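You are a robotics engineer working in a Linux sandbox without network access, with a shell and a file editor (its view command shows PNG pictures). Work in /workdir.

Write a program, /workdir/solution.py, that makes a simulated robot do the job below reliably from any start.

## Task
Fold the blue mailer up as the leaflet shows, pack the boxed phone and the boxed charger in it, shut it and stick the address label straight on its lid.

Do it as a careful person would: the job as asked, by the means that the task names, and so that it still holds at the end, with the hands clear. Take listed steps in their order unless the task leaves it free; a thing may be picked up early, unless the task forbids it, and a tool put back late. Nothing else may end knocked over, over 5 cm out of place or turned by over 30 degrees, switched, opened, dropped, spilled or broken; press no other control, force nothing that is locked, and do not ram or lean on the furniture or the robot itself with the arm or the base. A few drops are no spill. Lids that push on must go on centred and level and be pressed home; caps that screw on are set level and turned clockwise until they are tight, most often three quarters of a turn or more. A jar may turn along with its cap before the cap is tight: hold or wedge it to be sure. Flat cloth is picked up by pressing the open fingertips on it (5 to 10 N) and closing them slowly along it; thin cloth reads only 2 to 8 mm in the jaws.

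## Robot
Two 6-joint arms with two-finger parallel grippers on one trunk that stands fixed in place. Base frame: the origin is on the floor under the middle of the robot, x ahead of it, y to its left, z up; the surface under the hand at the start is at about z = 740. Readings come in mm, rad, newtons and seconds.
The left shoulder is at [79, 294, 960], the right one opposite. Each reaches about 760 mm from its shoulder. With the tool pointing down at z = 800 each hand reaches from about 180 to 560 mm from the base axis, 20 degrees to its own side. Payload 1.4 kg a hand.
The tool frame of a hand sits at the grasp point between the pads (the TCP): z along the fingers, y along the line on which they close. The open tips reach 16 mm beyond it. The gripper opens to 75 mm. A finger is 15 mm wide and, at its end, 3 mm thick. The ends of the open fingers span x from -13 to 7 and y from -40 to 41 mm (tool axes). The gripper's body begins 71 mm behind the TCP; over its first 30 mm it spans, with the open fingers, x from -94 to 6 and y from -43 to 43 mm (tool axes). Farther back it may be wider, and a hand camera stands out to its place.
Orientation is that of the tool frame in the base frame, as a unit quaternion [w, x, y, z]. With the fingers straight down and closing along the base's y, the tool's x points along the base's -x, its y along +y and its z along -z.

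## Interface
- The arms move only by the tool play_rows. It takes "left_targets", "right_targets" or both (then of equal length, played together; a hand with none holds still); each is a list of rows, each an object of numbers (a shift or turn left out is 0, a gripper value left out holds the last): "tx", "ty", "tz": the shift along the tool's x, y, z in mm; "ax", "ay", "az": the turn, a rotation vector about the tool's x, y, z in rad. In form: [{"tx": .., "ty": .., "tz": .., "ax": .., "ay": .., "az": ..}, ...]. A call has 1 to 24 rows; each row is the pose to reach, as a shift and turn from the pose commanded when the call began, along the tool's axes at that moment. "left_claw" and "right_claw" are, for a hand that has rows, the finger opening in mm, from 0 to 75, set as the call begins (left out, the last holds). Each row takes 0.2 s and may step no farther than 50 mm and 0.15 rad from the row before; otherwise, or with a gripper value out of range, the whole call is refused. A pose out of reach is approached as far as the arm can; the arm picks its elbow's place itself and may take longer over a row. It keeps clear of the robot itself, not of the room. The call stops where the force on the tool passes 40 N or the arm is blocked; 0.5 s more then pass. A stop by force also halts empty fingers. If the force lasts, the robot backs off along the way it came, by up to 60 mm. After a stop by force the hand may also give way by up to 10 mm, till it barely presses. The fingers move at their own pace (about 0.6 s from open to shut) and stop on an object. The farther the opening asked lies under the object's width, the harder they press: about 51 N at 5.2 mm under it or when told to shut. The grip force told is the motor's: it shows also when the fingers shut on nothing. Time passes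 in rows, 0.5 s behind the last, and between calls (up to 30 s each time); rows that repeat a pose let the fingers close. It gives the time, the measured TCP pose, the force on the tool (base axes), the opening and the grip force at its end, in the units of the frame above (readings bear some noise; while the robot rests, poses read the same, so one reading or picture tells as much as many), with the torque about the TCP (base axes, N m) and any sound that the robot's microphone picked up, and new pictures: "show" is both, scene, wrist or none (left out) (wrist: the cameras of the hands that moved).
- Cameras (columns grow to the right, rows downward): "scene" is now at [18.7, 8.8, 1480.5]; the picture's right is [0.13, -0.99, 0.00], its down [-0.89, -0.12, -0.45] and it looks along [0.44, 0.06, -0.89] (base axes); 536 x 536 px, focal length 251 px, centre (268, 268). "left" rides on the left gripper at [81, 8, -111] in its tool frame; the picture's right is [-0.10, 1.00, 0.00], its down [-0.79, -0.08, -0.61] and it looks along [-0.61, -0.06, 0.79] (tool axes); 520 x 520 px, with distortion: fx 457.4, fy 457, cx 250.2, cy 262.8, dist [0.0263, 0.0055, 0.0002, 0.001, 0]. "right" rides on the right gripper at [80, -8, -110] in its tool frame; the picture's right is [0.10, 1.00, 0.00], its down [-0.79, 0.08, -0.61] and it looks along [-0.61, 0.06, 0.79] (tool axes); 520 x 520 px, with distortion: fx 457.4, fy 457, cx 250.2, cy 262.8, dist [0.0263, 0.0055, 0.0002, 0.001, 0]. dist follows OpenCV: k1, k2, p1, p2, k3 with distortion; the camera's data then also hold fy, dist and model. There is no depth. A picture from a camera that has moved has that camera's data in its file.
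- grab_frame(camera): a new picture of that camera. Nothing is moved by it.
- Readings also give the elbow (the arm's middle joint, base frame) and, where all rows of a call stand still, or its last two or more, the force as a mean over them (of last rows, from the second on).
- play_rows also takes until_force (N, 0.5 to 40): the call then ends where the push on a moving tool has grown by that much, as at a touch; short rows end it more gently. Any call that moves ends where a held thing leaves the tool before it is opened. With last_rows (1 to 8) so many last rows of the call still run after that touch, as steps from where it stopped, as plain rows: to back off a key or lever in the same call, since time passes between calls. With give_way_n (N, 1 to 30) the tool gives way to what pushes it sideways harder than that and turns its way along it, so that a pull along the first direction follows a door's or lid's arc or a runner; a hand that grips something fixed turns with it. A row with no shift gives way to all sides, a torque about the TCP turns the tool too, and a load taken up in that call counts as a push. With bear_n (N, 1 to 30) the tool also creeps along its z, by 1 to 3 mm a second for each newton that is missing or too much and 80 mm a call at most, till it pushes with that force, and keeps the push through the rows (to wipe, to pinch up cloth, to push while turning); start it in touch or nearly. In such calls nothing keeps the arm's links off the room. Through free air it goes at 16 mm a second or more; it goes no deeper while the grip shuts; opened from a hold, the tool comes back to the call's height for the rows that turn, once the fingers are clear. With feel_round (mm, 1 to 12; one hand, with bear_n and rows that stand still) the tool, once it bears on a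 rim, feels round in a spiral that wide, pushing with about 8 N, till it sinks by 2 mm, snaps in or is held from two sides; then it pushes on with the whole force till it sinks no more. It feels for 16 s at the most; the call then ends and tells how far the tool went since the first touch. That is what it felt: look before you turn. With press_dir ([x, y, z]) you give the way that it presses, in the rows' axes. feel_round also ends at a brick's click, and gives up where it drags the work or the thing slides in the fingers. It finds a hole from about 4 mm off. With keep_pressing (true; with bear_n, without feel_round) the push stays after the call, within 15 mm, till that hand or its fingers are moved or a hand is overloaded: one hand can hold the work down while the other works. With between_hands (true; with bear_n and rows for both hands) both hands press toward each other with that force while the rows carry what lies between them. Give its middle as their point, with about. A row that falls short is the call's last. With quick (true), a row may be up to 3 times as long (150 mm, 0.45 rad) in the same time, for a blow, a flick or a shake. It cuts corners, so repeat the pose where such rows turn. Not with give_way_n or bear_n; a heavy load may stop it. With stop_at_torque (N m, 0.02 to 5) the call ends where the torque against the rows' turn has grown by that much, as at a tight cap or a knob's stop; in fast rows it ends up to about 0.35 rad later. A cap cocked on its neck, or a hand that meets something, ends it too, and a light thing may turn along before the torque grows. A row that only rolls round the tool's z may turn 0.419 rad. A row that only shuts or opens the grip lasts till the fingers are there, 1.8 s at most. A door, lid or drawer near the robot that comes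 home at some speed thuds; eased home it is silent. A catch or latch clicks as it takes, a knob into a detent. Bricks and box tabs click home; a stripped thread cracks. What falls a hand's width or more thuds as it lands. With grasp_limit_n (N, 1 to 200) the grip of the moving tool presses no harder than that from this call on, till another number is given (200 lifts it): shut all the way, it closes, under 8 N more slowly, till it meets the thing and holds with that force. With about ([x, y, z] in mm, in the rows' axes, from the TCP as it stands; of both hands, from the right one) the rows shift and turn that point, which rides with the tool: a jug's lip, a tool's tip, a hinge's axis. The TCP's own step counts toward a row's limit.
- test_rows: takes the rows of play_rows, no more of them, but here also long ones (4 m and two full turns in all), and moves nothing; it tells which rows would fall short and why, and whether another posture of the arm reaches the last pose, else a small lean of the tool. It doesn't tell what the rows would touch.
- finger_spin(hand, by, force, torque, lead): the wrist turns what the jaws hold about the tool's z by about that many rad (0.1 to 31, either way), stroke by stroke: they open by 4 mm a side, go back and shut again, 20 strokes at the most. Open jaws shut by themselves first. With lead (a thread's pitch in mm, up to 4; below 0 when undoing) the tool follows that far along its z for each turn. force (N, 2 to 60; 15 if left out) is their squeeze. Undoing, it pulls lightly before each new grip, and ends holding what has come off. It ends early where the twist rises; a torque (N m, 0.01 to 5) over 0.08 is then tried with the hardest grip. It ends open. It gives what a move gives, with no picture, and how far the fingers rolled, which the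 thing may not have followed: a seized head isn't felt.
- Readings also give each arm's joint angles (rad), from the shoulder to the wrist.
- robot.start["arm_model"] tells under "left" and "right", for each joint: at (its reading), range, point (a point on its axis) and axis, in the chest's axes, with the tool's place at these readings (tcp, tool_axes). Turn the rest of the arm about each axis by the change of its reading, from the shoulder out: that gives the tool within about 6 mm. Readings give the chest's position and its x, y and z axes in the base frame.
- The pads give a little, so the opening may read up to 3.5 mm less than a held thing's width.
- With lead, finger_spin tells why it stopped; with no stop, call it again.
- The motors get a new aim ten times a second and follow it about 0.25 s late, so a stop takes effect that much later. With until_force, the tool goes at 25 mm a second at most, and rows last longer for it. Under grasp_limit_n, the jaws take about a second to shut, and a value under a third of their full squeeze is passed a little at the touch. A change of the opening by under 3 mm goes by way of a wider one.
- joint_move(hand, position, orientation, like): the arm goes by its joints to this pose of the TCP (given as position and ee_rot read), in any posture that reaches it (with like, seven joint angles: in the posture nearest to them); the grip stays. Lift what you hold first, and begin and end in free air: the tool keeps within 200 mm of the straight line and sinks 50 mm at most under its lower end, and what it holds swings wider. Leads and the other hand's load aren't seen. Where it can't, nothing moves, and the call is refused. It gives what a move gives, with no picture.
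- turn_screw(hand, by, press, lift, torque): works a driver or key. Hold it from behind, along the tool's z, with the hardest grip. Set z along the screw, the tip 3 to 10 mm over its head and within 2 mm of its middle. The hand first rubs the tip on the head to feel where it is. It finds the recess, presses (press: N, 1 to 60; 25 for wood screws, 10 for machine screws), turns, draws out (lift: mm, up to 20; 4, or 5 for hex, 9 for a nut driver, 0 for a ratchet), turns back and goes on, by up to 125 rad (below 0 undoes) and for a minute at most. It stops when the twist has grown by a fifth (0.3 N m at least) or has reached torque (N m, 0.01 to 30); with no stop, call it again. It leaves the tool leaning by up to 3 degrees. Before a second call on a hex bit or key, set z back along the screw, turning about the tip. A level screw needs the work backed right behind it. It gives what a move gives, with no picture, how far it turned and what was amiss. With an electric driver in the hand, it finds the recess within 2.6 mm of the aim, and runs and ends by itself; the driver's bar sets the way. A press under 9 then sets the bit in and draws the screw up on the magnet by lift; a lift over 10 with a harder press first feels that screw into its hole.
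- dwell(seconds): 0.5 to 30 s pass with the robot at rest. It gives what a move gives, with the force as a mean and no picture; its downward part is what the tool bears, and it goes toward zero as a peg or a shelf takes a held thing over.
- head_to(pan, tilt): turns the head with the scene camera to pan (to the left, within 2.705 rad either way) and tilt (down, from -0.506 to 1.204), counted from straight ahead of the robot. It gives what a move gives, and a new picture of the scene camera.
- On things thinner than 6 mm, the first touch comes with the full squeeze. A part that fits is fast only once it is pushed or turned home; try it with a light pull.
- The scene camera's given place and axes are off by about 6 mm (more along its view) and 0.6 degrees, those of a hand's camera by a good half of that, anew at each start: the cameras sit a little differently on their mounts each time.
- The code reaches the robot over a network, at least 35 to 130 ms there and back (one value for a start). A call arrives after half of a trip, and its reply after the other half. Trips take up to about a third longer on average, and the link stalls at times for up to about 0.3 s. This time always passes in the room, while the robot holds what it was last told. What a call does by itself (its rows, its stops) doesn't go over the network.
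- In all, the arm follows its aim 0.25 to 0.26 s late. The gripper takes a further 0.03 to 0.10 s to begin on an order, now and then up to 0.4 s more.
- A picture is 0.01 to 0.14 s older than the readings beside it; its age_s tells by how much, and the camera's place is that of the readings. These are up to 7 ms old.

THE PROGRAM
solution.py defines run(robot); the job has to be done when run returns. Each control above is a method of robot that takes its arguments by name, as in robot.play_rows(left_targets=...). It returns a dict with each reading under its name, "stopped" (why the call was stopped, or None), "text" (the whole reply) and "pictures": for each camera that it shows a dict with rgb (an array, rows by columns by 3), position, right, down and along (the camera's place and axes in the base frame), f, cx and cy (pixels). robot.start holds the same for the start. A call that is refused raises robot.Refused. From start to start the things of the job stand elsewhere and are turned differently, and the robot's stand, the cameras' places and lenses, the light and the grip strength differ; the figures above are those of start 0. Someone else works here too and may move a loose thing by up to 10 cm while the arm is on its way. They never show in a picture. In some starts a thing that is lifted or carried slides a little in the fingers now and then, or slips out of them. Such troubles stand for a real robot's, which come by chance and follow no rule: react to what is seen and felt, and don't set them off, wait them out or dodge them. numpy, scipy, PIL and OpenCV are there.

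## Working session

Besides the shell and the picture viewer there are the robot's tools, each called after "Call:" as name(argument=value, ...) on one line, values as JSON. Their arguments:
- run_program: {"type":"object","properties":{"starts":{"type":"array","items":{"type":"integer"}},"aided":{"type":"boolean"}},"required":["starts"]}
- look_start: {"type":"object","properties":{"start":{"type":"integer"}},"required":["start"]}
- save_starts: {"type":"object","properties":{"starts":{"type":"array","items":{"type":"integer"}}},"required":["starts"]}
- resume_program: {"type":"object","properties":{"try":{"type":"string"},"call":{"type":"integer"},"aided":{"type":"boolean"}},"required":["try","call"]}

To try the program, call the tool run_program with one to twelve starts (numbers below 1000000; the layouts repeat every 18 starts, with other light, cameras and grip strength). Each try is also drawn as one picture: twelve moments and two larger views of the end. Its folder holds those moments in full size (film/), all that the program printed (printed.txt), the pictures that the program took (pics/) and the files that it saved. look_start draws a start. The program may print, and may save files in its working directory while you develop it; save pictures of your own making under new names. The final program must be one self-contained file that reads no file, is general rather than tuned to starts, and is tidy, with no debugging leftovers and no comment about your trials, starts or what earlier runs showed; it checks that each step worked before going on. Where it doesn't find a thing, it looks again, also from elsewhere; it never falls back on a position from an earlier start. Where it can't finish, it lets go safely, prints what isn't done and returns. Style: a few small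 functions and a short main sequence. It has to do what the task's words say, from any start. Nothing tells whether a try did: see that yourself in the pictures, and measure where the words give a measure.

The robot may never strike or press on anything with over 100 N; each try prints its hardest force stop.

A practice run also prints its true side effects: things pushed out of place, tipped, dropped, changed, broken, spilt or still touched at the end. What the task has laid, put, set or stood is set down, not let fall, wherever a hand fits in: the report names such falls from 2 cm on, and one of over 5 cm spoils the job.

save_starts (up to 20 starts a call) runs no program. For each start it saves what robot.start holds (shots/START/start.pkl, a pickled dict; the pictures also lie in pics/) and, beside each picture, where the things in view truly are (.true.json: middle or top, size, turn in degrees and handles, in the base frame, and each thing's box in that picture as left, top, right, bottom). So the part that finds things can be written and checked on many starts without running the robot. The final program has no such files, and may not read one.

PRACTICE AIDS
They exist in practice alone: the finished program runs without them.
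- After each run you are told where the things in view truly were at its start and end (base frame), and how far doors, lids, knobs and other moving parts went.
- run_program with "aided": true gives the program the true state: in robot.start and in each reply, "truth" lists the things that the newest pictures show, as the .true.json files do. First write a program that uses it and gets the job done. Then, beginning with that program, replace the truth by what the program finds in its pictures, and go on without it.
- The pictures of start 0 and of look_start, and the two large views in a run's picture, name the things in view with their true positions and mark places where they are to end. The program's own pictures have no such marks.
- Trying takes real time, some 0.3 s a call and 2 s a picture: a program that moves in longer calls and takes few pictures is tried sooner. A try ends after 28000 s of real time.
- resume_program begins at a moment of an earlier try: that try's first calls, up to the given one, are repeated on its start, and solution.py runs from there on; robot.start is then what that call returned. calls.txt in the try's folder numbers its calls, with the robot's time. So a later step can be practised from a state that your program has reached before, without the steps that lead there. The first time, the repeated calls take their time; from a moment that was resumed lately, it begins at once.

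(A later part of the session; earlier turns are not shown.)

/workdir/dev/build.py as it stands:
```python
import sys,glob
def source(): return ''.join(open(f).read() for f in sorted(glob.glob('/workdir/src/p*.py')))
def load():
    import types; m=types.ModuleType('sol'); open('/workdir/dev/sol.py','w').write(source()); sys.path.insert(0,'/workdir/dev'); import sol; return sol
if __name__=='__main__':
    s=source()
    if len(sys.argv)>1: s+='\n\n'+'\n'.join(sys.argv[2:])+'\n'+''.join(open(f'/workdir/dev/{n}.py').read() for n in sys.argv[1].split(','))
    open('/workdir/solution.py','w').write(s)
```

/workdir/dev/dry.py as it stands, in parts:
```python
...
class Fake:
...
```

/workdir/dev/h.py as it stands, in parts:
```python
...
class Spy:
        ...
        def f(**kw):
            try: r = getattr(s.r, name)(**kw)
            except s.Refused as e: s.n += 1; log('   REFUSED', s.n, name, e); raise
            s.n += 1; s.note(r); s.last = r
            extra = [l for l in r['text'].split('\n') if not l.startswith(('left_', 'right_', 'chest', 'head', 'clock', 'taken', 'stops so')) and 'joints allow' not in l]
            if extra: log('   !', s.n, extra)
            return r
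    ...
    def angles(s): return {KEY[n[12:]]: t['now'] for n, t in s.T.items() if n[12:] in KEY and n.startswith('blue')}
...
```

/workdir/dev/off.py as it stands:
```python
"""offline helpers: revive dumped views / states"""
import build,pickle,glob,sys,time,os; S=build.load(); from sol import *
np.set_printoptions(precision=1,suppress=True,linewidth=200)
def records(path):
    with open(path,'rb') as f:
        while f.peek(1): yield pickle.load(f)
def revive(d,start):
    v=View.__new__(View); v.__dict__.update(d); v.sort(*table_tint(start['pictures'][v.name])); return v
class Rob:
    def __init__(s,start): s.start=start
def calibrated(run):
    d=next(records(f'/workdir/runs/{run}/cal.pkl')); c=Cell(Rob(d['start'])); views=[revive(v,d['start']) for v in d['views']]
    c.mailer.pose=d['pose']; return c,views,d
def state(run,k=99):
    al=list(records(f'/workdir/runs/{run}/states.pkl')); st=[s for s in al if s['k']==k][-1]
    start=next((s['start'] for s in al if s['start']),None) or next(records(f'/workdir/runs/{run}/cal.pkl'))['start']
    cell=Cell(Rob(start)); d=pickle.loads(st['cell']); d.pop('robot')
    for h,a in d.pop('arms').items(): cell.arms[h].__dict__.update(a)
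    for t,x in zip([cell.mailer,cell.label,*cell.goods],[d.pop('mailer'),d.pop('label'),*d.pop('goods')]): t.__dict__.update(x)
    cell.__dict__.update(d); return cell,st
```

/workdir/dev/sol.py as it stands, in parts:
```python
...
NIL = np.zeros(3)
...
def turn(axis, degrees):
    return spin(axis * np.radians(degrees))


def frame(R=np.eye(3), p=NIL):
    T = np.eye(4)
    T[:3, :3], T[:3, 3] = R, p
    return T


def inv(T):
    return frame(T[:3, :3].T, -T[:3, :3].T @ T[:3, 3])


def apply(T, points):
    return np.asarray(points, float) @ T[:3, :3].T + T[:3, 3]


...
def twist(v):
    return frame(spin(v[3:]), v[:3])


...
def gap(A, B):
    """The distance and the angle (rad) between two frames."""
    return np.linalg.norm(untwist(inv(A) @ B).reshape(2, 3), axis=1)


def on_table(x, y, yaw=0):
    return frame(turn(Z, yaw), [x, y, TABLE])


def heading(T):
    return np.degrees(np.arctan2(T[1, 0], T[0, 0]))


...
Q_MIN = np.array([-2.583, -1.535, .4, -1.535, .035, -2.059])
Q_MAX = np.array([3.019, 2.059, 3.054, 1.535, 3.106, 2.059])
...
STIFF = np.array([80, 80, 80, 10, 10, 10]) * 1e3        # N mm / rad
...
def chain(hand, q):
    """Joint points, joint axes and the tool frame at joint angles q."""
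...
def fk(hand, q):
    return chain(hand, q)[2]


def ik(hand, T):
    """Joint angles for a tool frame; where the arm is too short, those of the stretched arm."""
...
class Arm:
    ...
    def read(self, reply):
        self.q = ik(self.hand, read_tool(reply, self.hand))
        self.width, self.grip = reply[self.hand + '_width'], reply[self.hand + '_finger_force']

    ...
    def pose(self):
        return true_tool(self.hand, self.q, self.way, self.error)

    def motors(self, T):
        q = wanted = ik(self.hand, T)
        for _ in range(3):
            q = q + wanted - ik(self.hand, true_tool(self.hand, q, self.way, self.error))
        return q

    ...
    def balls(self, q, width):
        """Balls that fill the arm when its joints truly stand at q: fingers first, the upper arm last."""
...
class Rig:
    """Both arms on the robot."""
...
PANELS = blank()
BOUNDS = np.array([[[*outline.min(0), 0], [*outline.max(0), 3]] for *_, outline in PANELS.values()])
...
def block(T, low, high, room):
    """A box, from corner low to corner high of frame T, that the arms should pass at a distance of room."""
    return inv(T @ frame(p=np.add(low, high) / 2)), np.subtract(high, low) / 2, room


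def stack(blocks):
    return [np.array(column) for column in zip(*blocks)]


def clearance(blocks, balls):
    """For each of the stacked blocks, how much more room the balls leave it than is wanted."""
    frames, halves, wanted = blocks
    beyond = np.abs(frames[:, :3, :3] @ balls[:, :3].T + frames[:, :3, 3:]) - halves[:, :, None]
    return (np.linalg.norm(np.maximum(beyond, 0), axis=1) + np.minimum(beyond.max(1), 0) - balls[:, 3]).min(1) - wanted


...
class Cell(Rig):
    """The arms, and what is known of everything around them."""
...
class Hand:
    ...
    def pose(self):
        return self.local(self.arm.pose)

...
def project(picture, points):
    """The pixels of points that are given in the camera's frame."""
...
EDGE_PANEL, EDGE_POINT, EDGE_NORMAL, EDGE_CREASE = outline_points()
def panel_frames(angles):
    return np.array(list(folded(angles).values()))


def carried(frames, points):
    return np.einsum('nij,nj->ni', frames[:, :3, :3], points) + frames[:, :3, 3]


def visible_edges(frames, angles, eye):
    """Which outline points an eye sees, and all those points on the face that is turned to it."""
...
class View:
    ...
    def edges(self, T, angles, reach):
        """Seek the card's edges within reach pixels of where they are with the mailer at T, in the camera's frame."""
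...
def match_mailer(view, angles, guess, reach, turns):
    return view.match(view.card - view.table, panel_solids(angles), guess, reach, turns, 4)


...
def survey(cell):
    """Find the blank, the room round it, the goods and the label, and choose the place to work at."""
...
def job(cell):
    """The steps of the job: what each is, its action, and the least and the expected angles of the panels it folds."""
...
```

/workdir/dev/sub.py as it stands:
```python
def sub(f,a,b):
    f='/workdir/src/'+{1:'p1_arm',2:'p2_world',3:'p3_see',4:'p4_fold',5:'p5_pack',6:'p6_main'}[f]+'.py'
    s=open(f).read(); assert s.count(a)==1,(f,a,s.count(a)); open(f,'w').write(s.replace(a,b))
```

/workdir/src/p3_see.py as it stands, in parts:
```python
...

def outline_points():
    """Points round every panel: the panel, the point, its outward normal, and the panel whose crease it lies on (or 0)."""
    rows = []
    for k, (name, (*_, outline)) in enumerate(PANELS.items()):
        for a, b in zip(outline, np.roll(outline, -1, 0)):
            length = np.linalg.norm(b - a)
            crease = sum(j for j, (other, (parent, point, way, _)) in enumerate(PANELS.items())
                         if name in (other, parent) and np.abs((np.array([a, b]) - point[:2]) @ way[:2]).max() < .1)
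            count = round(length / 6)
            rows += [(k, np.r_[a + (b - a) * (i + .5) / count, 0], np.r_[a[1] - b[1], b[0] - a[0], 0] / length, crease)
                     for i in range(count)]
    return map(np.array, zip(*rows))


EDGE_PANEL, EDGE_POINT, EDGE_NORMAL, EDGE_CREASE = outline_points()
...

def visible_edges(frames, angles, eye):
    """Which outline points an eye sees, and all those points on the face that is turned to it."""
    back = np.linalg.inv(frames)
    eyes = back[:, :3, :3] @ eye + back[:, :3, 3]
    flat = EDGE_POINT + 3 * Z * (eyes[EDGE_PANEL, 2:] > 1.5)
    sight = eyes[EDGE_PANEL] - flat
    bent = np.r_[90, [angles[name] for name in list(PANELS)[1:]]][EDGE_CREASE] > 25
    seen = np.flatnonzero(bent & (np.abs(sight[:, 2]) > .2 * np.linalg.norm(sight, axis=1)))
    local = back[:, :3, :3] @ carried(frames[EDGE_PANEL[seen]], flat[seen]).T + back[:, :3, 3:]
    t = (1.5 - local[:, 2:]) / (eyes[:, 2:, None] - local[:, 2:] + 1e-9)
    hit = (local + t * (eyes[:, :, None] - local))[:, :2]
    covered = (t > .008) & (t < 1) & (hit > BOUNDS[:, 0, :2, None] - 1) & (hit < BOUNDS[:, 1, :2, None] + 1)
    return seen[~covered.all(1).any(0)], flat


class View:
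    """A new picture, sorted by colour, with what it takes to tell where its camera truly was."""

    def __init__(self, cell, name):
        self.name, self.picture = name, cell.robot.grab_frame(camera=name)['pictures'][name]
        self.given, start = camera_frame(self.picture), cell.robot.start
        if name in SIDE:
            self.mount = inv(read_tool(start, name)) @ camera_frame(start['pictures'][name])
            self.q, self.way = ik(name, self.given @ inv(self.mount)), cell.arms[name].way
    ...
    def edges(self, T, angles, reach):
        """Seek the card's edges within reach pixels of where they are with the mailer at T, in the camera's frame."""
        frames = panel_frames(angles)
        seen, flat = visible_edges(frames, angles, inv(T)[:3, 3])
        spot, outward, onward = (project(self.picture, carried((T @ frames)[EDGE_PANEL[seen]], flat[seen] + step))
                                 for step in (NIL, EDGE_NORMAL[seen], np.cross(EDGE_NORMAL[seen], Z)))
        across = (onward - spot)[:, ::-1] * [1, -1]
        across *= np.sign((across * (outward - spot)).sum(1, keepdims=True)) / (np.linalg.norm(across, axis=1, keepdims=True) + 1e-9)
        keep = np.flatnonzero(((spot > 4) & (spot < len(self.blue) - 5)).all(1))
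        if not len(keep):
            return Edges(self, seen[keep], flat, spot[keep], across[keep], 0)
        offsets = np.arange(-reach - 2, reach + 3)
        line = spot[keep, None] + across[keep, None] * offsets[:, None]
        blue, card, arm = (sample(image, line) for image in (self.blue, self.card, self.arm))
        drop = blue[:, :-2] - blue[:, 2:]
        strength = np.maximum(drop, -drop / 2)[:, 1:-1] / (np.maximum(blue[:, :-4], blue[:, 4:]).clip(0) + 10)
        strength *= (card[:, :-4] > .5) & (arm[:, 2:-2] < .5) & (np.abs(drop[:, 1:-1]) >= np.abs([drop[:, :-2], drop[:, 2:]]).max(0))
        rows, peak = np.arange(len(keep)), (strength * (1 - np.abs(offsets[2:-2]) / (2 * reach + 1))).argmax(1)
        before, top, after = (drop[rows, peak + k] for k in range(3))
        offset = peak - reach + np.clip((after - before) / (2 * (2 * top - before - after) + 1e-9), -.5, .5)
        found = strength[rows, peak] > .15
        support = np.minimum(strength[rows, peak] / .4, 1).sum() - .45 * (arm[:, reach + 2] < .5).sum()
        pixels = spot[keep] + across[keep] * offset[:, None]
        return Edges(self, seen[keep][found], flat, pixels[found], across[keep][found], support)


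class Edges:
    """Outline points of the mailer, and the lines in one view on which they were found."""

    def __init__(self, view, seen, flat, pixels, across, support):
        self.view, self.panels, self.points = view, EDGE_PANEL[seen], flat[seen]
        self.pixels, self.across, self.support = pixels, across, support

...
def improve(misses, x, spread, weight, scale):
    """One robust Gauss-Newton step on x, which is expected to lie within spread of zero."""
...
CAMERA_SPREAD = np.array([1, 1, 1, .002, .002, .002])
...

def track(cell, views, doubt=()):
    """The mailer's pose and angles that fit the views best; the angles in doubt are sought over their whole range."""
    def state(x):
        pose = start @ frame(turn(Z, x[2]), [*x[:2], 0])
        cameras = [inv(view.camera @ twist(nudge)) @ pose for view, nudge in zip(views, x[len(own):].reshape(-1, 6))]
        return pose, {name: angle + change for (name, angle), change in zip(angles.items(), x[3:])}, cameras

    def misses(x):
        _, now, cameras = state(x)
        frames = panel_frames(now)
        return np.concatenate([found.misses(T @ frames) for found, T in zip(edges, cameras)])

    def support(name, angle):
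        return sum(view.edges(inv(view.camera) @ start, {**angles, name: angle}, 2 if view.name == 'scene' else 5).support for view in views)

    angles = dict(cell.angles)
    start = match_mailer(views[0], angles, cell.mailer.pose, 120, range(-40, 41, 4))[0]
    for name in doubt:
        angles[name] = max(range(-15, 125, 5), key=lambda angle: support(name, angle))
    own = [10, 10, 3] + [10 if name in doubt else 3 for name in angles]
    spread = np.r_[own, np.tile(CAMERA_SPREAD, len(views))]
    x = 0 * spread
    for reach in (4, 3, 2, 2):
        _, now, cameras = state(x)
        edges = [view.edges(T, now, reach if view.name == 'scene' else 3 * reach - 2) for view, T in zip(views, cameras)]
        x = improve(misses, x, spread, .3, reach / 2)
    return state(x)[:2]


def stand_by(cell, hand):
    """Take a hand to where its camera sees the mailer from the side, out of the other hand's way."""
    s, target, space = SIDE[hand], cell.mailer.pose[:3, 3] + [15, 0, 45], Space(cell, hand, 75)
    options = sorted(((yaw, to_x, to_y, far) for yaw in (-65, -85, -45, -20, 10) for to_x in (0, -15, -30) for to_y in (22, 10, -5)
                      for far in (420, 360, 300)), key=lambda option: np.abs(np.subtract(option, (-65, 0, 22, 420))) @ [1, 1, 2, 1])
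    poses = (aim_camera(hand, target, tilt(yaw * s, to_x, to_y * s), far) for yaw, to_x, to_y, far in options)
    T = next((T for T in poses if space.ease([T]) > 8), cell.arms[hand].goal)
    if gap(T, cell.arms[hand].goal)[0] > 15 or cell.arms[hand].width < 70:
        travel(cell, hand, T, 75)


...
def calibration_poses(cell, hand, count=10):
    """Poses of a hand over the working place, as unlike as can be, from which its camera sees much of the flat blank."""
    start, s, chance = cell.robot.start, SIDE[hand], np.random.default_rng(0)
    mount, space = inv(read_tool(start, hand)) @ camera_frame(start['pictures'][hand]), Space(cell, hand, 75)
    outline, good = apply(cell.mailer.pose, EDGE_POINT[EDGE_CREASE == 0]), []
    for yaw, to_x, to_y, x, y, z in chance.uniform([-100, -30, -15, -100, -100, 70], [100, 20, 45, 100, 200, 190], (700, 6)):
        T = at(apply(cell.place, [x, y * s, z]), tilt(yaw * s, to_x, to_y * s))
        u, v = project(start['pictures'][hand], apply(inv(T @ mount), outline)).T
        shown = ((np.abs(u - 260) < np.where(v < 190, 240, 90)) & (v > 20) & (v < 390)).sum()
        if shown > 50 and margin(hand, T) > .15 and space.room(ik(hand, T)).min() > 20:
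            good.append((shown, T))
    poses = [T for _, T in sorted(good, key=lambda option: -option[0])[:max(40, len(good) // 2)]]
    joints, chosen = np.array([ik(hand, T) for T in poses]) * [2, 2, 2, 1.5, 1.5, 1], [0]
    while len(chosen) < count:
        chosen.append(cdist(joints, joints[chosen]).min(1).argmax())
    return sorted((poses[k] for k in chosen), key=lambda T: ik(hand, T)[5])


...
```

```bash
cd /workdir && cat > dev/grid.py <<'E'
"""feasible working places per step: grid.py [yaw] [pattern]"""
import sys; args=sys.argv[1:]; sys.argv=sys.argv[:1]
from dry import *
REC=[]
def move(cell,paths,**kw):
  fr=[f for f in traceback.extract_stack() if f.name not in('move','go','<lambda>','<module>')]
  who=[f for f in fr if f.name not in('travel','press','lift','follow','approach','squeeze','bear_down')][-1]
  for hand,path in paths.items():
    a=cell.arms[hand]; M=inv(cell.mailer.pose)
    for T,w in path: REC.append((f'{who.name}'+(cell.spot if who.name=='hold' else '')+' '+hand[0],who.lineno,hand,M@T,np.r_[M[:3,:3]@w[:3],M[:3,:3]@w[3:]],kw.get('jaws') or a.width))
    a.goal=path[-1][0]; a.q=a.motors(a.goal)
    if kw.get('jaws') is not None: a.width=max(kw['jaws'],8) if kw['jaws']!=43 else 58
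  cell.heard='click'
Rig.move=move
_hold=hold
def hold(cell,side,spot): cell.spot=spot; return _hold(cell,side,spot)
S.hold=hold
S.travel=lambda cell,hand,T,jaws=None,**k: move(cell,{hand:[(T,np.zeros(6))]},jaws=jaws)
S.stand_by=lambda *a:None; S.look=lambda *a,**k:None
r=Fake(4); c=r.cell=Cell(r); S.View=View; survey(c); c.mailer.pose=on_table(376,36); c.place=c.mailer.pose
for what,action,aims in job(c):
    if aims and 'pack' not in what and 'label' not in what: action(); c.angles.update({n:e for n,(_,e) in aims.items()})
plate=stack([block(np.eye(4),[-77,-420,815],[162,420,858],12),block(np.eye(4),[-50,-50,873],[50,50,1500],30)])
def aim(h,T,w):
    q=ik(h,T); p,ax,tool=chain(h,q); give=(np.cross(ax,apply(tool,16*Z)-p)@w[:3]+ax@w[3:])/STIFF
    give/=max(1,*gap(tool,fk(h,q+give))/[92,.3]); return q+give
yaw=float(args[0]) if args else 0
keys=list(dict.fromkeys(k[0] for k in REC)); XS=range(300,441,10)
print(' '*24,' | '.join(f'y={y:<4}'.ljust(len(XS)) for y in (-20,20,60,100)),' x=300..440')
for key in keys:
    if len(args)>1 and args[1] not in key: continue
    rows=[]
    for y in (-20,20,60,100):
        s=''
        for x in XS:
            M=on_table(x,y,yaw); ch='.'
            for k,ln,h,T,w,wd in REC:
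                if k!=key: continue
                T=M@T; q=ik(h,T); m=np.minimum(q-Q_MIN,Q_MAX-q)
                if m.min()<.06: ch=str(m.argmin()); break
                if x<400:
                    cl=clearance(plate,c.arms[h].balls(aim(h,T,np.r_[M[:3,:3]@w[:3],M[:3,:3]@w[3:]]),wd))
                    if cl.min()<0: ch='PO'[cl.argmin()]; break
            s+=ch
        rows.append(s)
    print(key.ljust(24),' | '.join(rows))
E
cd dev && time python3 grid.py 0
```

```text
                         y=-20           | y=20            | y=60            | y=100            x=300..440
pry_front l              PPPP....3333333 | PPPPP.....33333 | PPPPP.......333 | PPPPP........33
raise_back r             PPPP........... | PPPP........... | PPP............ | PPP............
raise_back l             ...........2222 | ...........2222 | ...........2222 | ..........22222
fold_front l             PPPP........322 | PPPPP........33 | PPPPP........33 | PPPPP........33
fold_back l              ...........2222 | ...........2222 | ...........2222 | ..........22222
release r                PPPPPP......... | PPPPPP......... | PPPPPP......... | PPPPPP.........
holdbase r               PPPPPPPP....... | PPPPPPPP....... | PPPPPPPP....... | PPPPPPP........
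fold_back_ear l          PP..........222 | PP..........222 | PP.........3222 | PP.......333333
fold_front_ear l         PPPPP.......... | PPPPP.......... | PPPPP.......... | PPPPP..........
right_back_wall l        ............... | ............... | ............... | ...............
holdbase l               PPPPPPPP....... | PPPPPPPP....... | PPPPPPPPP...... | PPPPPPPPP......
fold_back_ear r          PP..........222 | PP..........222 | PP..........222 | PP.........2222
fold_front_ear r         PPPPP.......... | PPPPP.......... | PPPPP.......... | PPPPP..........
right_back_wall r        ............... | ............... | ..............2 | .............22
start_side r             P.............. | P.............. | P.............. | P..............
fold_side r              PPPPPP......... | PPPPPP......... | PPPPPP......... | PPPPPP.........
seat_wall r              PPPPPP......... | PPPPPPP........ | PPPPPPP........ | PPPPPPP........
release l                PPPPPP......... | PPPPPP......... | PPPPPP......... | PPPPPP.........
start_side l             P.............. | P.............. | P.............. | P..............
fold_side l              PPPPPP......... | PPPPPP......... | PPPPPP......... | PPPPPP.........
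seat_wall l              PPPPPPP........ | PPPPPP......... | PPPPPP......... | PPPPPP.........
holdgoods r              PPPPPPPPPP..... | PPPPPPPPPP..... | PPPPPPPPPP..... | PPPPPPPPPP.....
fold_wing l              ............... | ............... | ..............3 | ...........3333
holdgoods l              PPPPPPPPPP..... | PPPPPPPPPP..... | PPPPPPPPPP..... | PPPPPPPPPP.....
fold_wing r              ............... | ............... | ............... | ...............
holdwall l               PP............. | PP............. | P.............. | ...............
fold_tuck r              33333333....... | 33333.......... | ............... | ..............2
shut_lid r               PPPPP.......... | PPPPP.......... | OPPPP.......222 | OOPOOO...222222
real	0m23.810s
user	0m23.492s
sys	0m0.234s
```

```bash
cd /workdir/dev && cat > t.py <<'E'
import sys; sys.argv=sys.argv[:1]
from dry import *
for k in range(18):
    r=Fake(k); c=r.cell=Cell(r); S.View=View
    try:
        survey(c); print(k,c.mailer.pose[:2,3],round(heading(c.mailer.pose)),'leaflet',round(c.leaflet),'max x',round(c.leaflet-275),'front',round(c.front),'corner',np.array(c.corner),'feeder',c.feeder[:2,3],'place',c.place[:2,3])
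    except Exception as e: print(k,repr(e))
E
python3 t.py
```

```text
0 [376.3  24. ] 5 leaflet 666 max x 391 front 196 corner [976.3  49. ] feeder [409.3 379. ] place [370.  25.]
1 [476. 256.] -8 leaflet 751 max x 476 front 276 corner [1053.5  218.5] feeder [400.  588.8] place [371.  60.]
2 [436. 136.] 16 leaflet 706 max x 431 front 241 corner [1006.  111.] feeder [454.  428.8] place [370.  60.]
3 [380.3  48. ] -6 leaflet 665 max x 390 front 210 corner [985.3  68. ] feeder [479.9 360. ] place [370.   16.5]
4 [449.1  -8.2] -16 leaflet 744 max x 469 front 274 corner [1046.6   79.3] feeder [473.9 424. ] place [370.  25.]
5 [406.5 110.7] -30 leaflet 686 max x 411 front 221 corner [996.5 180.7] feeder [360.5 554.7] place [370.  60.]
6 [360.  68.] 33 leaflet 625 max x 350 front 185 corner [930. 113.] feeder [395.6 412.2] place [343.  60.]
7 [415.2  15.9] 11 leaflet 700 max x 425 front 225 corner [1010.2   30.9] feeder [345.3 401.6] place [370.  25.]
8 [456.2 102.6] 19 leaflet 761 max x 486 front 281 corner [1068.7  160.1] feeder [437.6 515.7] place [376.2  60. ]
9 [325.9  35.5] -30 leaflet 636 max x 361 front 201 corner [938.4  33. ] feeder [409.3 329.4] place [353.9   0.8]
10 [420.  24.] 18 leaflet 700 max x 425 front 235 corner [1002.5   31.5] feeder [433.2 370.5] place [370.  25.]
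11 [368. 124.] -27 leaflet 663 max x 388 front 193 corner [965.5  66.5] feeder [391.5 455.3] place [370.  60.]
12 [389.9 112.5] 29 leaflet 665 max x 390 front 200 corner [964.9  62.5] feeder [324.6 415.6] place [370.  60.]
13 [403.2  84.1] -10 leaflet 693 max x 418 front 228 corner [998.2 114.1] feeder [362.2 466.1] place [370.  60.]
14 [400.   4.] -21 leaflet 690 max x 415 front 230 corner [1000.   29.] feeder [356.3 357.2] place [370.  25.]
15 [294.4  96.8] 37 leaflet 589 max x 314 front 189 corner [899.4  76.8] feeder [289.2 405.6] place [307.4  60. ]
16 [413.6  55.2] 36 leaflet 704 max x 429 front 229 corner [1008.6   35.2] feeder [454.4 334.2] place [370.    5.8]
17 [364. 124.] -16 leaflet 664 max x 389 front 199 corner [966.5  81.5] feeder [392.1 446.3] place [370.  60.]
```

```bash
cd /workdir/dev && cat > tv.py <<'E'
"""tv.py RUN n.. : views of looks at these call numbers with the true (green) and found (red) outlines -> v/t.png"""
from off import *
run=sys.argv[1]; start=[s['start'] for s in records(f'/workdir/runs/{run}/states.pkl') if s['start']]
start=start[0] if start else next(records(f'/workdir/runs/{run}/cal.pkl'))['start']
rows=[]
for d in records(f'/workdir/runs/{run}/looks.pkl'):
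    if str(d['n']) not in sys.argv[2:]: continue
    ims=[]
    for v in d['views']:
        v=revive(v,start); im=v.picture['rgb'].copy(); g=float(os.environ.get('G',1)); im=(255*(im/255)**g).astype(np.uint8)
        T=inv(v.camera)@(d['TM'] if d['TM'] is not None else d['pose']); c=project(v.picture,apply(T,[10,0,40]))
        h=65 if v.name=='scene' else 200; k=260/h
        A=np.array([[k,0,260-k*c[0]],[0,k,260-k*c[1]]]); im=cv2.warpAffine(im,A,(520,520),flags=cv2.INTER_CUBIC)
        if os.environ.get('O'):
            A_={**d['angles'],**d['TA']}; fr=panel_frames(A_); seen,flat=visible_edges(fr,A_,inv(T)[:3,3])
            for p in project(v.picture,carried((T@fr)[EDGE_PANEL[seen]],flat[seen])): cv2.circle(im,tuple(np.int32(np.round(A@[*p,1]))),1,(255,255,0),-1)
        ims.append(im)
    rows.append(np.hstack((ims+[0*ims[0]]*3)[:int(os.environ.get('W',2))]))
cv2.imwrite('/workdir/v/t.png',np.vstack(rows)[...,::-1])
E
G=.6 python3 tv.py 080_start13 286 298
```

```text
(no output)
```

View /workdir/v/t.png

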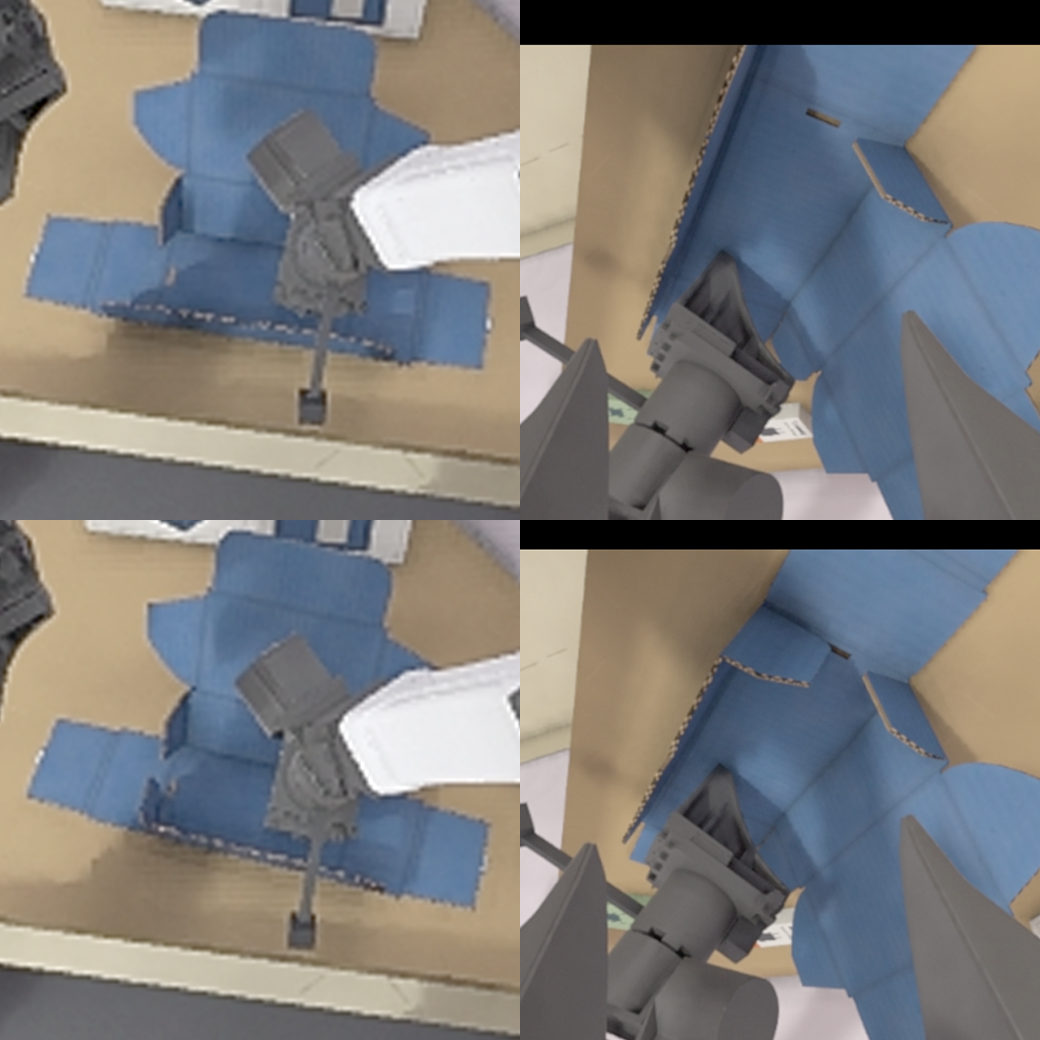

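```bash
cd /workdir/dev && cat > ttrack.py <<'E'
"""ttrack.py RUN.. : replay the tracker on dumped looks (prior = truth disturbed), error statistics"""
from off import *
from multiprocessing import Pool
def one(run):
    start=[s['start'] for s in records(f'/workdir/runs/{run}/states.pkl') if s['start']]
    start=start[0] if start else next(records(f'/workdir/runs/{run}/cal.pkl'))['start']; out=[]; rng=np.random.default_rng(0)
    for d in records(f'/workdir/runs/{run}/looks.pkl'):
        if not d['doubt'] or d['TM'] is None: continue
        c=Cell(Rob(start)); c.mailer.pose=d['pose']; TA={**c.angles,**d['TA']}
        doubt=list(d['doubt'])
        for n in d['doubt']:
            if n[0] in('front ear','back ear') and n[0].split()[0] not in doubt: doubt.insert(0,n[0].split()[0])
        c.angles={k:(d['angles'][k] if k in doubt else v+rng.normal()*2 if abs(v)>2 else 0) for k,v in TA.items()}
        P,A=track(c,[revive(v,start) for v in d['views']],doubt)
        out.append((run,d['n'],*(P-d['TM'])[:2,3],heading(P)-heading(d['TM']),{k:(A[k],TA[k]) for k in A if k in doubt or abs(A[k]-TA[k])>5}))
    return out
if __name__=='__main__':
    runs=[os.path.basename(p) for a in sys.argv[1:] for p in sorted(glob.glob(f'/workdir/runs/{a}*'))]
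    R=sum(Pool(2).map(one,runs),[]); E={}
    for r in R:
        for k,(a,t) in r[5].items(): E.setdefault(k,[]).append(a-t)
        bad={k:f'{a:.0f}/{t:.0f}' for k,(a,t) in r[5].items() if abs(a-t)>float(os.environ.get('L',5))}
        if bad or np.hypot(*r[2:4])>4: print(r[0],r[1],np.array(r[2:5]),bad)
    print('pose rms',np.sqrt((np.array([r[2:5] for r in R])**2).mean(0)))
    for k,e in E.items(): print(k,len(e),f'median {np.median(e):.1f} p80 {np.percentile(np.abs(e),80):.1f} max {np.abs(e).max():.0f}')
E
time python3 ttrack.py 080
python3 - <<'E'
import sys; sys.path.insert(0,'/workdir/dev')
from sub import sub
sub(3,'''def outline_points():
    """Points round every panel: the panel, the point, its outward normal, and the panel whose crease it lies on (or 0)."""''','''def outline_points():
    """Points round both faces of every panel: the panel, the point, its outward normal, and whose crease it lies on (or 0)."""''')
sub(3,'''np.r_[a + (b - a) * (i + .5) / count, 0], np.r_[a[1] - b[1], b[0] - a[0], 0] / length, crease)
                     for i in range(count)]''','''np.r_[a + (b - a) * (i + .5) / count, z], np.r_[a[1] - b[1], b[0] - a[0], 0] / length, crease)
                     for i in range(count) for z in (0, 3)]''')
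s=open('/workdir/src/p3_see.py').read()
a=s.index('def visible_edges'); b=s.index('class View')
s=s[:a]+'''def visible_edges(frames, angles, eye):
    """Which outline points an eye sees, the way in which the blue ends at each, and whether blue is sure to lie before it."""
    back = np.linalg.inv(frames)
    eyes = back[:, :3, :3] @ eye + back[:, :3, 3]
    sight = eyes[EDGE_PANEL] - EDGE_POINT
    sight /= np.linalg.norm(sight, axis=1, keepdims=True)
    face = Z * np.sign(EDGE_POINT[:, 2:] - 1.5)
    facing, cut = (sight * face).sum(1) > .2, ((sight * EDGE_NORMAL).sum(1) > .5) & (EDGE_CREASE == 0)
    bent = np.r_[90, [angles[name] for name in list(PANELS)[1:]]][EDGE_CREASE] > 25
    seen = np.flatnonzero(bent & (facing | cut))
    local = back[:, :3, :3] @ carried(frames[EDGE_PANEL[seen]], EDGE_POINT[seen]).T + back[:, :3, 3:]
    t = (1.5 - local[:, 2:]) / (eyes[:, 2:, None] - local[:, 2:] + 1e-9)
    hit = (local + t * (eyes[:, :, None] - local))[:, :2]
    covered = (t > .008) & (t < 1) & (hit > BOUNDS[:, 0, :2, None] - 1) & (hit < BOUNDS[:, 1, :2, None] + 1)
    covered[EDGE_PANEL[seen], :, np.arange(len(seen))] = False
    seen = seen[~covered.all(1).any(0)]
    return seen, np.where(facing[:, None], EDGE_NORMAL, -face)[seen], facing[seen]


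'''+s[b:]
open('/workdir/src/p3_see.py','w').write(s)
sub(3,"seen, flat = visible_edges(frames, angles, inv(T)[:3, 3])","seen, away, sure = visible_edges(frames, angles, inv(T)[:3, 3])")
sub(3,"flat[seen] + step))\n                                 for step in (NIL, EDGE_NORMAL[seen],","EDGE_POINT[seen] + step))\n                                 for step in (NIL, away,")
sub(3,"Edges(self, seen[keep], flat, spot","Edges(self, seen[keep], spot")
sub(3,"Edges(self, seen[keep][found], flat, pixels","Edges(self, seen[keep][found], pixels")
sub(3,"- .45 * (arm[:, reach + 2] < .5).sum()","- (.2 + .25 * sure[keep]) @ (arm[:, reach + 2] < .5)")
sub(3,"def __init__(self, view, seen, flat, pixels","def __init__(self, view, seen, pixels")
sub(3,"EDGE_PANEL[seen], flat[seen]\n","EDGE_PANEL[seen], EDGE_POINT[seen]\n")
sub(3,"[10 if name in doubt else 3 for name in angles]","[10 if name in doubt else 3 if angle else .01 for name, angle in angles.items()]")
sub(3,"    return state(x)[:2]","    pose, angles, _ = state(x)\n    return pose, {name: round(angle, 1) for name, angle in angles.items()}")
sub(3,"EDGE_POINT[EDGE_CREASE == 0])","EDGE_POINT[EDGE_CREASE == 0][::2])")
E
time python3 ttrack.py 080
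```

```text
080_start0 233 [-1.  -1.7  0.2] {('front ear', 1): '-5/1'}
080_start0 276 [-1.1 -1.1  0.5] {'front': '101/80', ('front ear', 1): '-2/5'}
080_start0 318 [-0.9 -1.4  0.2] {('front ear', 1): '0/10'}
080_start0 393 [-1.2 -1.6  0.3] {('front ear', 1): '0/10'}
080_start13 201 [-0.9 -0.4 -0.2] {'front': '85/80'}
080_start13 350 [-3.3 -0.2 -0.4] {'front': '108/80', ('front ear', 1): '-1/86', ('back ear', -1): '-10/-4'}
080_start13 362 [-3.2 -0.6 -0.4] {'front': '109/80', ('front ear', 1): '-4/88'}
080_start13 374 [-3.1 -0.4 -0.3] {'front': '103/80', ('front ear', 1): '-3/91'}
080_start3 238 [ 1.6 -0.5 -0.1] {'front': '101/79', ('front ear', 1): '-4/5'}
080_start3 285 [ 1.8 -1.2 -0.1] {('front ear', 1): '0/6'}
pose rms [1.6 0.9 0.3]
front 32 median -0.3 p80 3.1 max 29
back 15 median -0.0 p80 0.7 max 1
('back ear', 1) 7 median -0.8 p80 0.9 max 1
('front ear', 1) 12 median -7.9 p80 71.7 max 94
('back ear', -1) 1 median -5.7 p80 5.7 max 6
080_start13 350 [-2.2 -0.7 -0.1] {('front ear', 1): '2/86'}
080_start13 362 [-2.1 -1.1 -0.1] {('front ear', 1): '2/88'}
080_start13 374 [-2. -1.  0.] {('front ear', 1): '2/91'}
080_start3 238 [ 1.   0.5 -0.1] {'front': '73/79', ('front ear', 1): '14/5'}
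pose rms [1.4 0.6 0.3]
front 32 median -0.3 p80 1.1 max 6
back 15 median 0.8 p80 0.8 max 1
('back ear', 1) 7 median -1.0 p80 1.1 max 1
('front ear', 1) 12 median 0.2 p80 69.0 max 88
real	0m23.450s
user	0m43.391s
sys	0m0.621s

real	0m23.202s
user	0m43.988s
sys	0m0.371s
```

```bash
cd /workdir/dev && sed -i 's/seen,flat=visible_edges/seen,*_=visible_edges/; s/flat\[seen\]/EDGE_POINT[seen]/' tv.py && G=.6 O=1 python3 tv.py 080_start13 350 && cat > t.py <<'E'
from off import *
run='080_start13'; start=next(records(f'/workdir/runs/{run}/cal.pkl'))['start']
for d in records(f'/workdir/runs/{run}/looks.pkl'):
    if d['n']==350:
        V=[revive(v,start) for v in d['views']]; A={**d['angles'],**d['TA']}
        for P in (d['TM'],match_mailer(V[0],A,d['pose'],120,range(-40,41,4))[0],d['pose']):
          print(P[:2,3],heading(P))
          for v in V: print(np.array([v.edges(inv(v.camera)@P,{**A,('front ear',1):a},2 if v.name=='scene' else 5).support for a in range(-15,125,5)]).round())
E
python3 t.py
```

```text
[361.6  40.3] -2.825038450168886
[103. 107. 107. 108. 101. 103. 103. 103. 103. 104. 104. 104. 105. 106. 106. 107. 109. 111. 111. 111. 111. 110. 107. 104. 106. 107. 104. 102.]
[77. 79. 81. 82. 82. 74. 76. 76. 76. 77. 77. 76. 74. 74. 74. 75. 75. 75. 76. 78. 82. 83. 82. 78. 77. 77. 76. 76.]
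[359.8  44.1] -2.8553973311773686
[105. 112. 113. 112. 106. 106. 106. 107. 107. 108. 108. 109. 109. 110. 111. 112. 113. 114. 116. 117. 117. 116. 113. 113. 112. 112. 113. 110.]
[40. 43. 44. 46. 47. 46. 42. 40. 39. 41. 40. 40. 37. 36. 36. 36. 36. 36. 36. 36. 37. 39. 42. 42. 40. 39. 38. 38.]
[359.6  40.1] -2.8553973311773686
[102. 108. 110. 108. 102. 103. 103. 103. 103. 106. 106. 106. 107. 107. 108. 110. 111. 113. 113. 113. 113. 112. 108. 106. 108. 108. 106. 104.]
[77. 81. 81. 85. 85. 84. 79. 77. 78. 79. 78. 77. 76. 75. 76. 76. 76. 76. 77. 79. 82. 83. 81. 79. 78. 78. 78. 77.]
```

View /workdir/v/t.png

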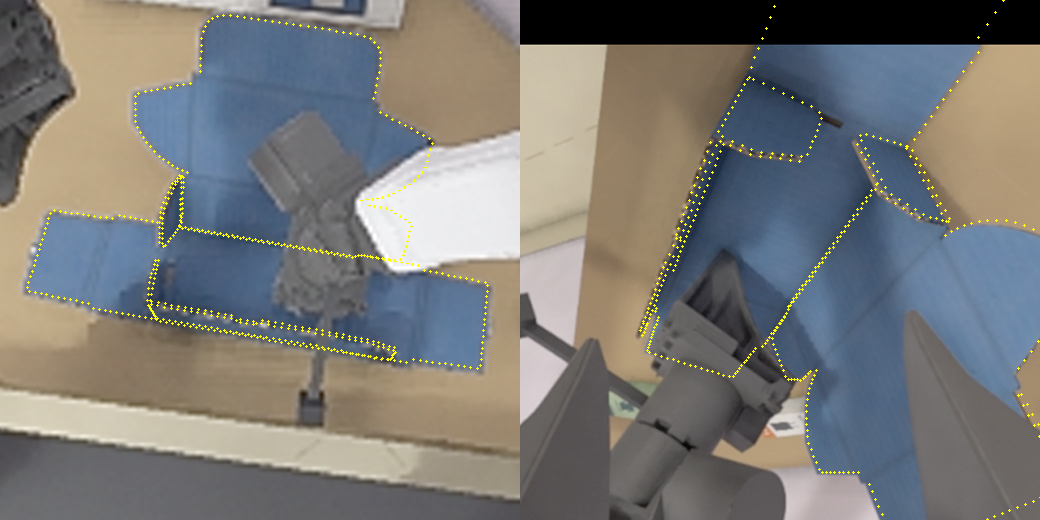

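```bash
cd /workdir/dev && python3 - <<'E'
import sys; sys.path.insert(0,'/workdir/dev')
from sub import sub
s=open('/workdir/src/p3_see.py').read()
a=s.index('def visible_edges'); b=s.index('class View')
s=s[:a]+'''def visible_edges(frames, angles, eye):
    """Which outline points an eye sees, the way in which the blue ends at each, and how plain that edge should be."""
    back = np.linalg.inv(frames)
    eyes = back[:, :3, :3] @ eye + back[:, :3, 3]
    sight = eyes[EDGE_PANEL] - EDGE_POINT
    sight /= np.linalg.norm(sight, axis=1, keepdims=True)
    face, free = Z * np.sign(EDGE_POINT[:, 2:] - 1.5), EDGE_CREASE == 0
    facing, cut = (sight * face).sum(1) > .2, free & ((sight * EDGE_NORMAL).sum(1) > .4)
    bent = np.r_[90, [angles[name] for name in list(PANELS)[1:]]][EDGE_CREASE] > 25
    seen = np.flatnonzero(bent & (facing | cut))
    local = back[:, :3, :3] @ carried(frames[EDGE_PANEL[seen]], EDGE_POINT[seen]).T + back[:, :3, 3:]
    t = (1.5 - local[:, 2]) / (eyes[:, 2:] - local[:, 2] + 1e-9)
    hit = (local + t[:, None] * (eyes[:, :, None] - local))[:, :2]
    crossed = ((hit > BOUNDS[:, 0, :2, None] - 1) & (hit < BOUNDS[:, 1, :2, None] + 1)).all(1)
    crossed[EDGE_PANEL[seen], np.arange(len(seen))] = False
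    hidden, backed = (crossed & (t > .008) & (t < 1)).any(0), (crossed & (t < .008)).any(0)
    plain = np.where(facing[seen], cut[seen] | free[seen] & ~backed, backed)
    return seen[~hidden], np.where(facing[:, None], EDGE_NORMAL, -face)[seen][~hidden], .1 + .9 * plain[~hidden]


'''+s[b:]
a=s.index('def track('); b=s.index('def stand_by')
s=s[:a]+'''def track(cell, views, doubt=()):
    """The mailer's pose and angles that fit the views best; the angles in doubt are sought over their whole range."""
    def state(x):
        pose = start @ frame(turn(Z, x[2]), [*x[:2], 0])
        cameras = [inv(view.camera @ twist(nudge)) @ pose for view, nudge in zip(views, x[len(own):].reshape(-1, 6))]
        return pose, {name: angle + change for (name, angle), change in zip(angles.items(), x[3:])}, cameras

    def seek(x, reach, changes={}):
        _, now, cameras = state(x)
        return [view.edges(T, {**now, **changes}, reach if view.name == 'scene' else 3 * reach - 2) for view, T in zip(views, cameras)]

    def misses(x, edges):
        _, now, cameras = state(x)
        frames = panel_frames(now)
        return np.concatenate([found.misses(T @ frames) for found, T in zip(edges, cameras)])

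    def refine(x, reaches):
        for reach in reaches:
            edges = seek(x, reach)
            x = improve(lambda x: misses(x, edges), x, spread, .3, reach / 2)
        return x

    angles = dict(cell.angles)
    start = match_mailer(views[0], angles, cell.mailer.pose, 120, range(-40, 41, 4))[0]
    own = [10, 10, 3] + [10 if name in doubt else 3 if angle else .01 for name, angle in angles.items()]
    spread = np.r_[own, np.tile(CAMERA_SPREAD, len(views))]
    x = refine(0 * spread, (4, 3))
    for k, name in enumerate(angles, 3):
        if name in doubt:
            angles[name], x[k] = max(range(-15, 125, 5), key=lambda angle: sum(found.support for found in seek(x, 2, {name: angle}))), 0
    pose, angles, _ = state(refine(x, (3, 2, 2)))
    return pose, {name: round(angle, 1) for name, angle in angles.items()}


'''+s[b:]
open('/workdir/src/p3_see.py','w').write(s)
sub(3,"seen, away, sure =","seen, away, plain =")
sub(3,"support = np.minimum(strength[rows, peak] / .4, 1).sum() - (.2 + .25 * sure[keep]) @ (arm[:, reach + 2] < .5)","support = plain[keep] @ (np.minimum(strength[rows, peak] / .4, 1) - .45 * (arm[:, reach + 2] < .5))")
E
time python3 ttrack.py 080 077; python3 t.py | head -3
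```

```text
080_start13 350 [-2.2 -0.6 -0.1] {('front ear', 1): '80/86'}
077_start4 148 [-6.3  2.3  0.7] {}
077_start4 166 [-7.5  2.4  0.6] {}
077_start4 184 [-7.4  1.8  0.5] {}
077_start4 202 [-7.1  2.3  0.7] {}
077_start4 219 [-7.8  2.5  0.6] {}
077_start6 170 [-3.9  3.4  0.4] {}
077_start6 228 [-3.8  3.1  0.4] {}
077_start6 280 [-3.4  3.3  0.2] {}
077_start6 336 [-3.5  3.3  0.4] {}
pose rms [2.6 1.2 0.5]
front 48 median -0.4 p80 1.0 max 2
back 21 median 0.6 p80 0.8 max 1
('back ear', 1) 7 median -1.0 p80 1.1 max 1
('front ear', 1) 12 median 0.2 p80 3.2 max 6
[361.6  40.3] -2.825038450168886
[77. 80. 77. 76. 76. 76. 76. 76. 76. 76. 76. 77. 77. 78. 79. 80. 82. 83. 84. 83. 84. 83. 82. 80. 81. 82. 81. 80.]
[66. 66. 66. 66. 69. 61. 60. 59. 57. 56. 58. 60. 60. 60. 59. 60. 60. 60. 60. 63. 66. 67. 64. 62. 61. 61. 61. 61.]
real	0m40.680s
user	1m16.644s
sys	0m0.728s
```

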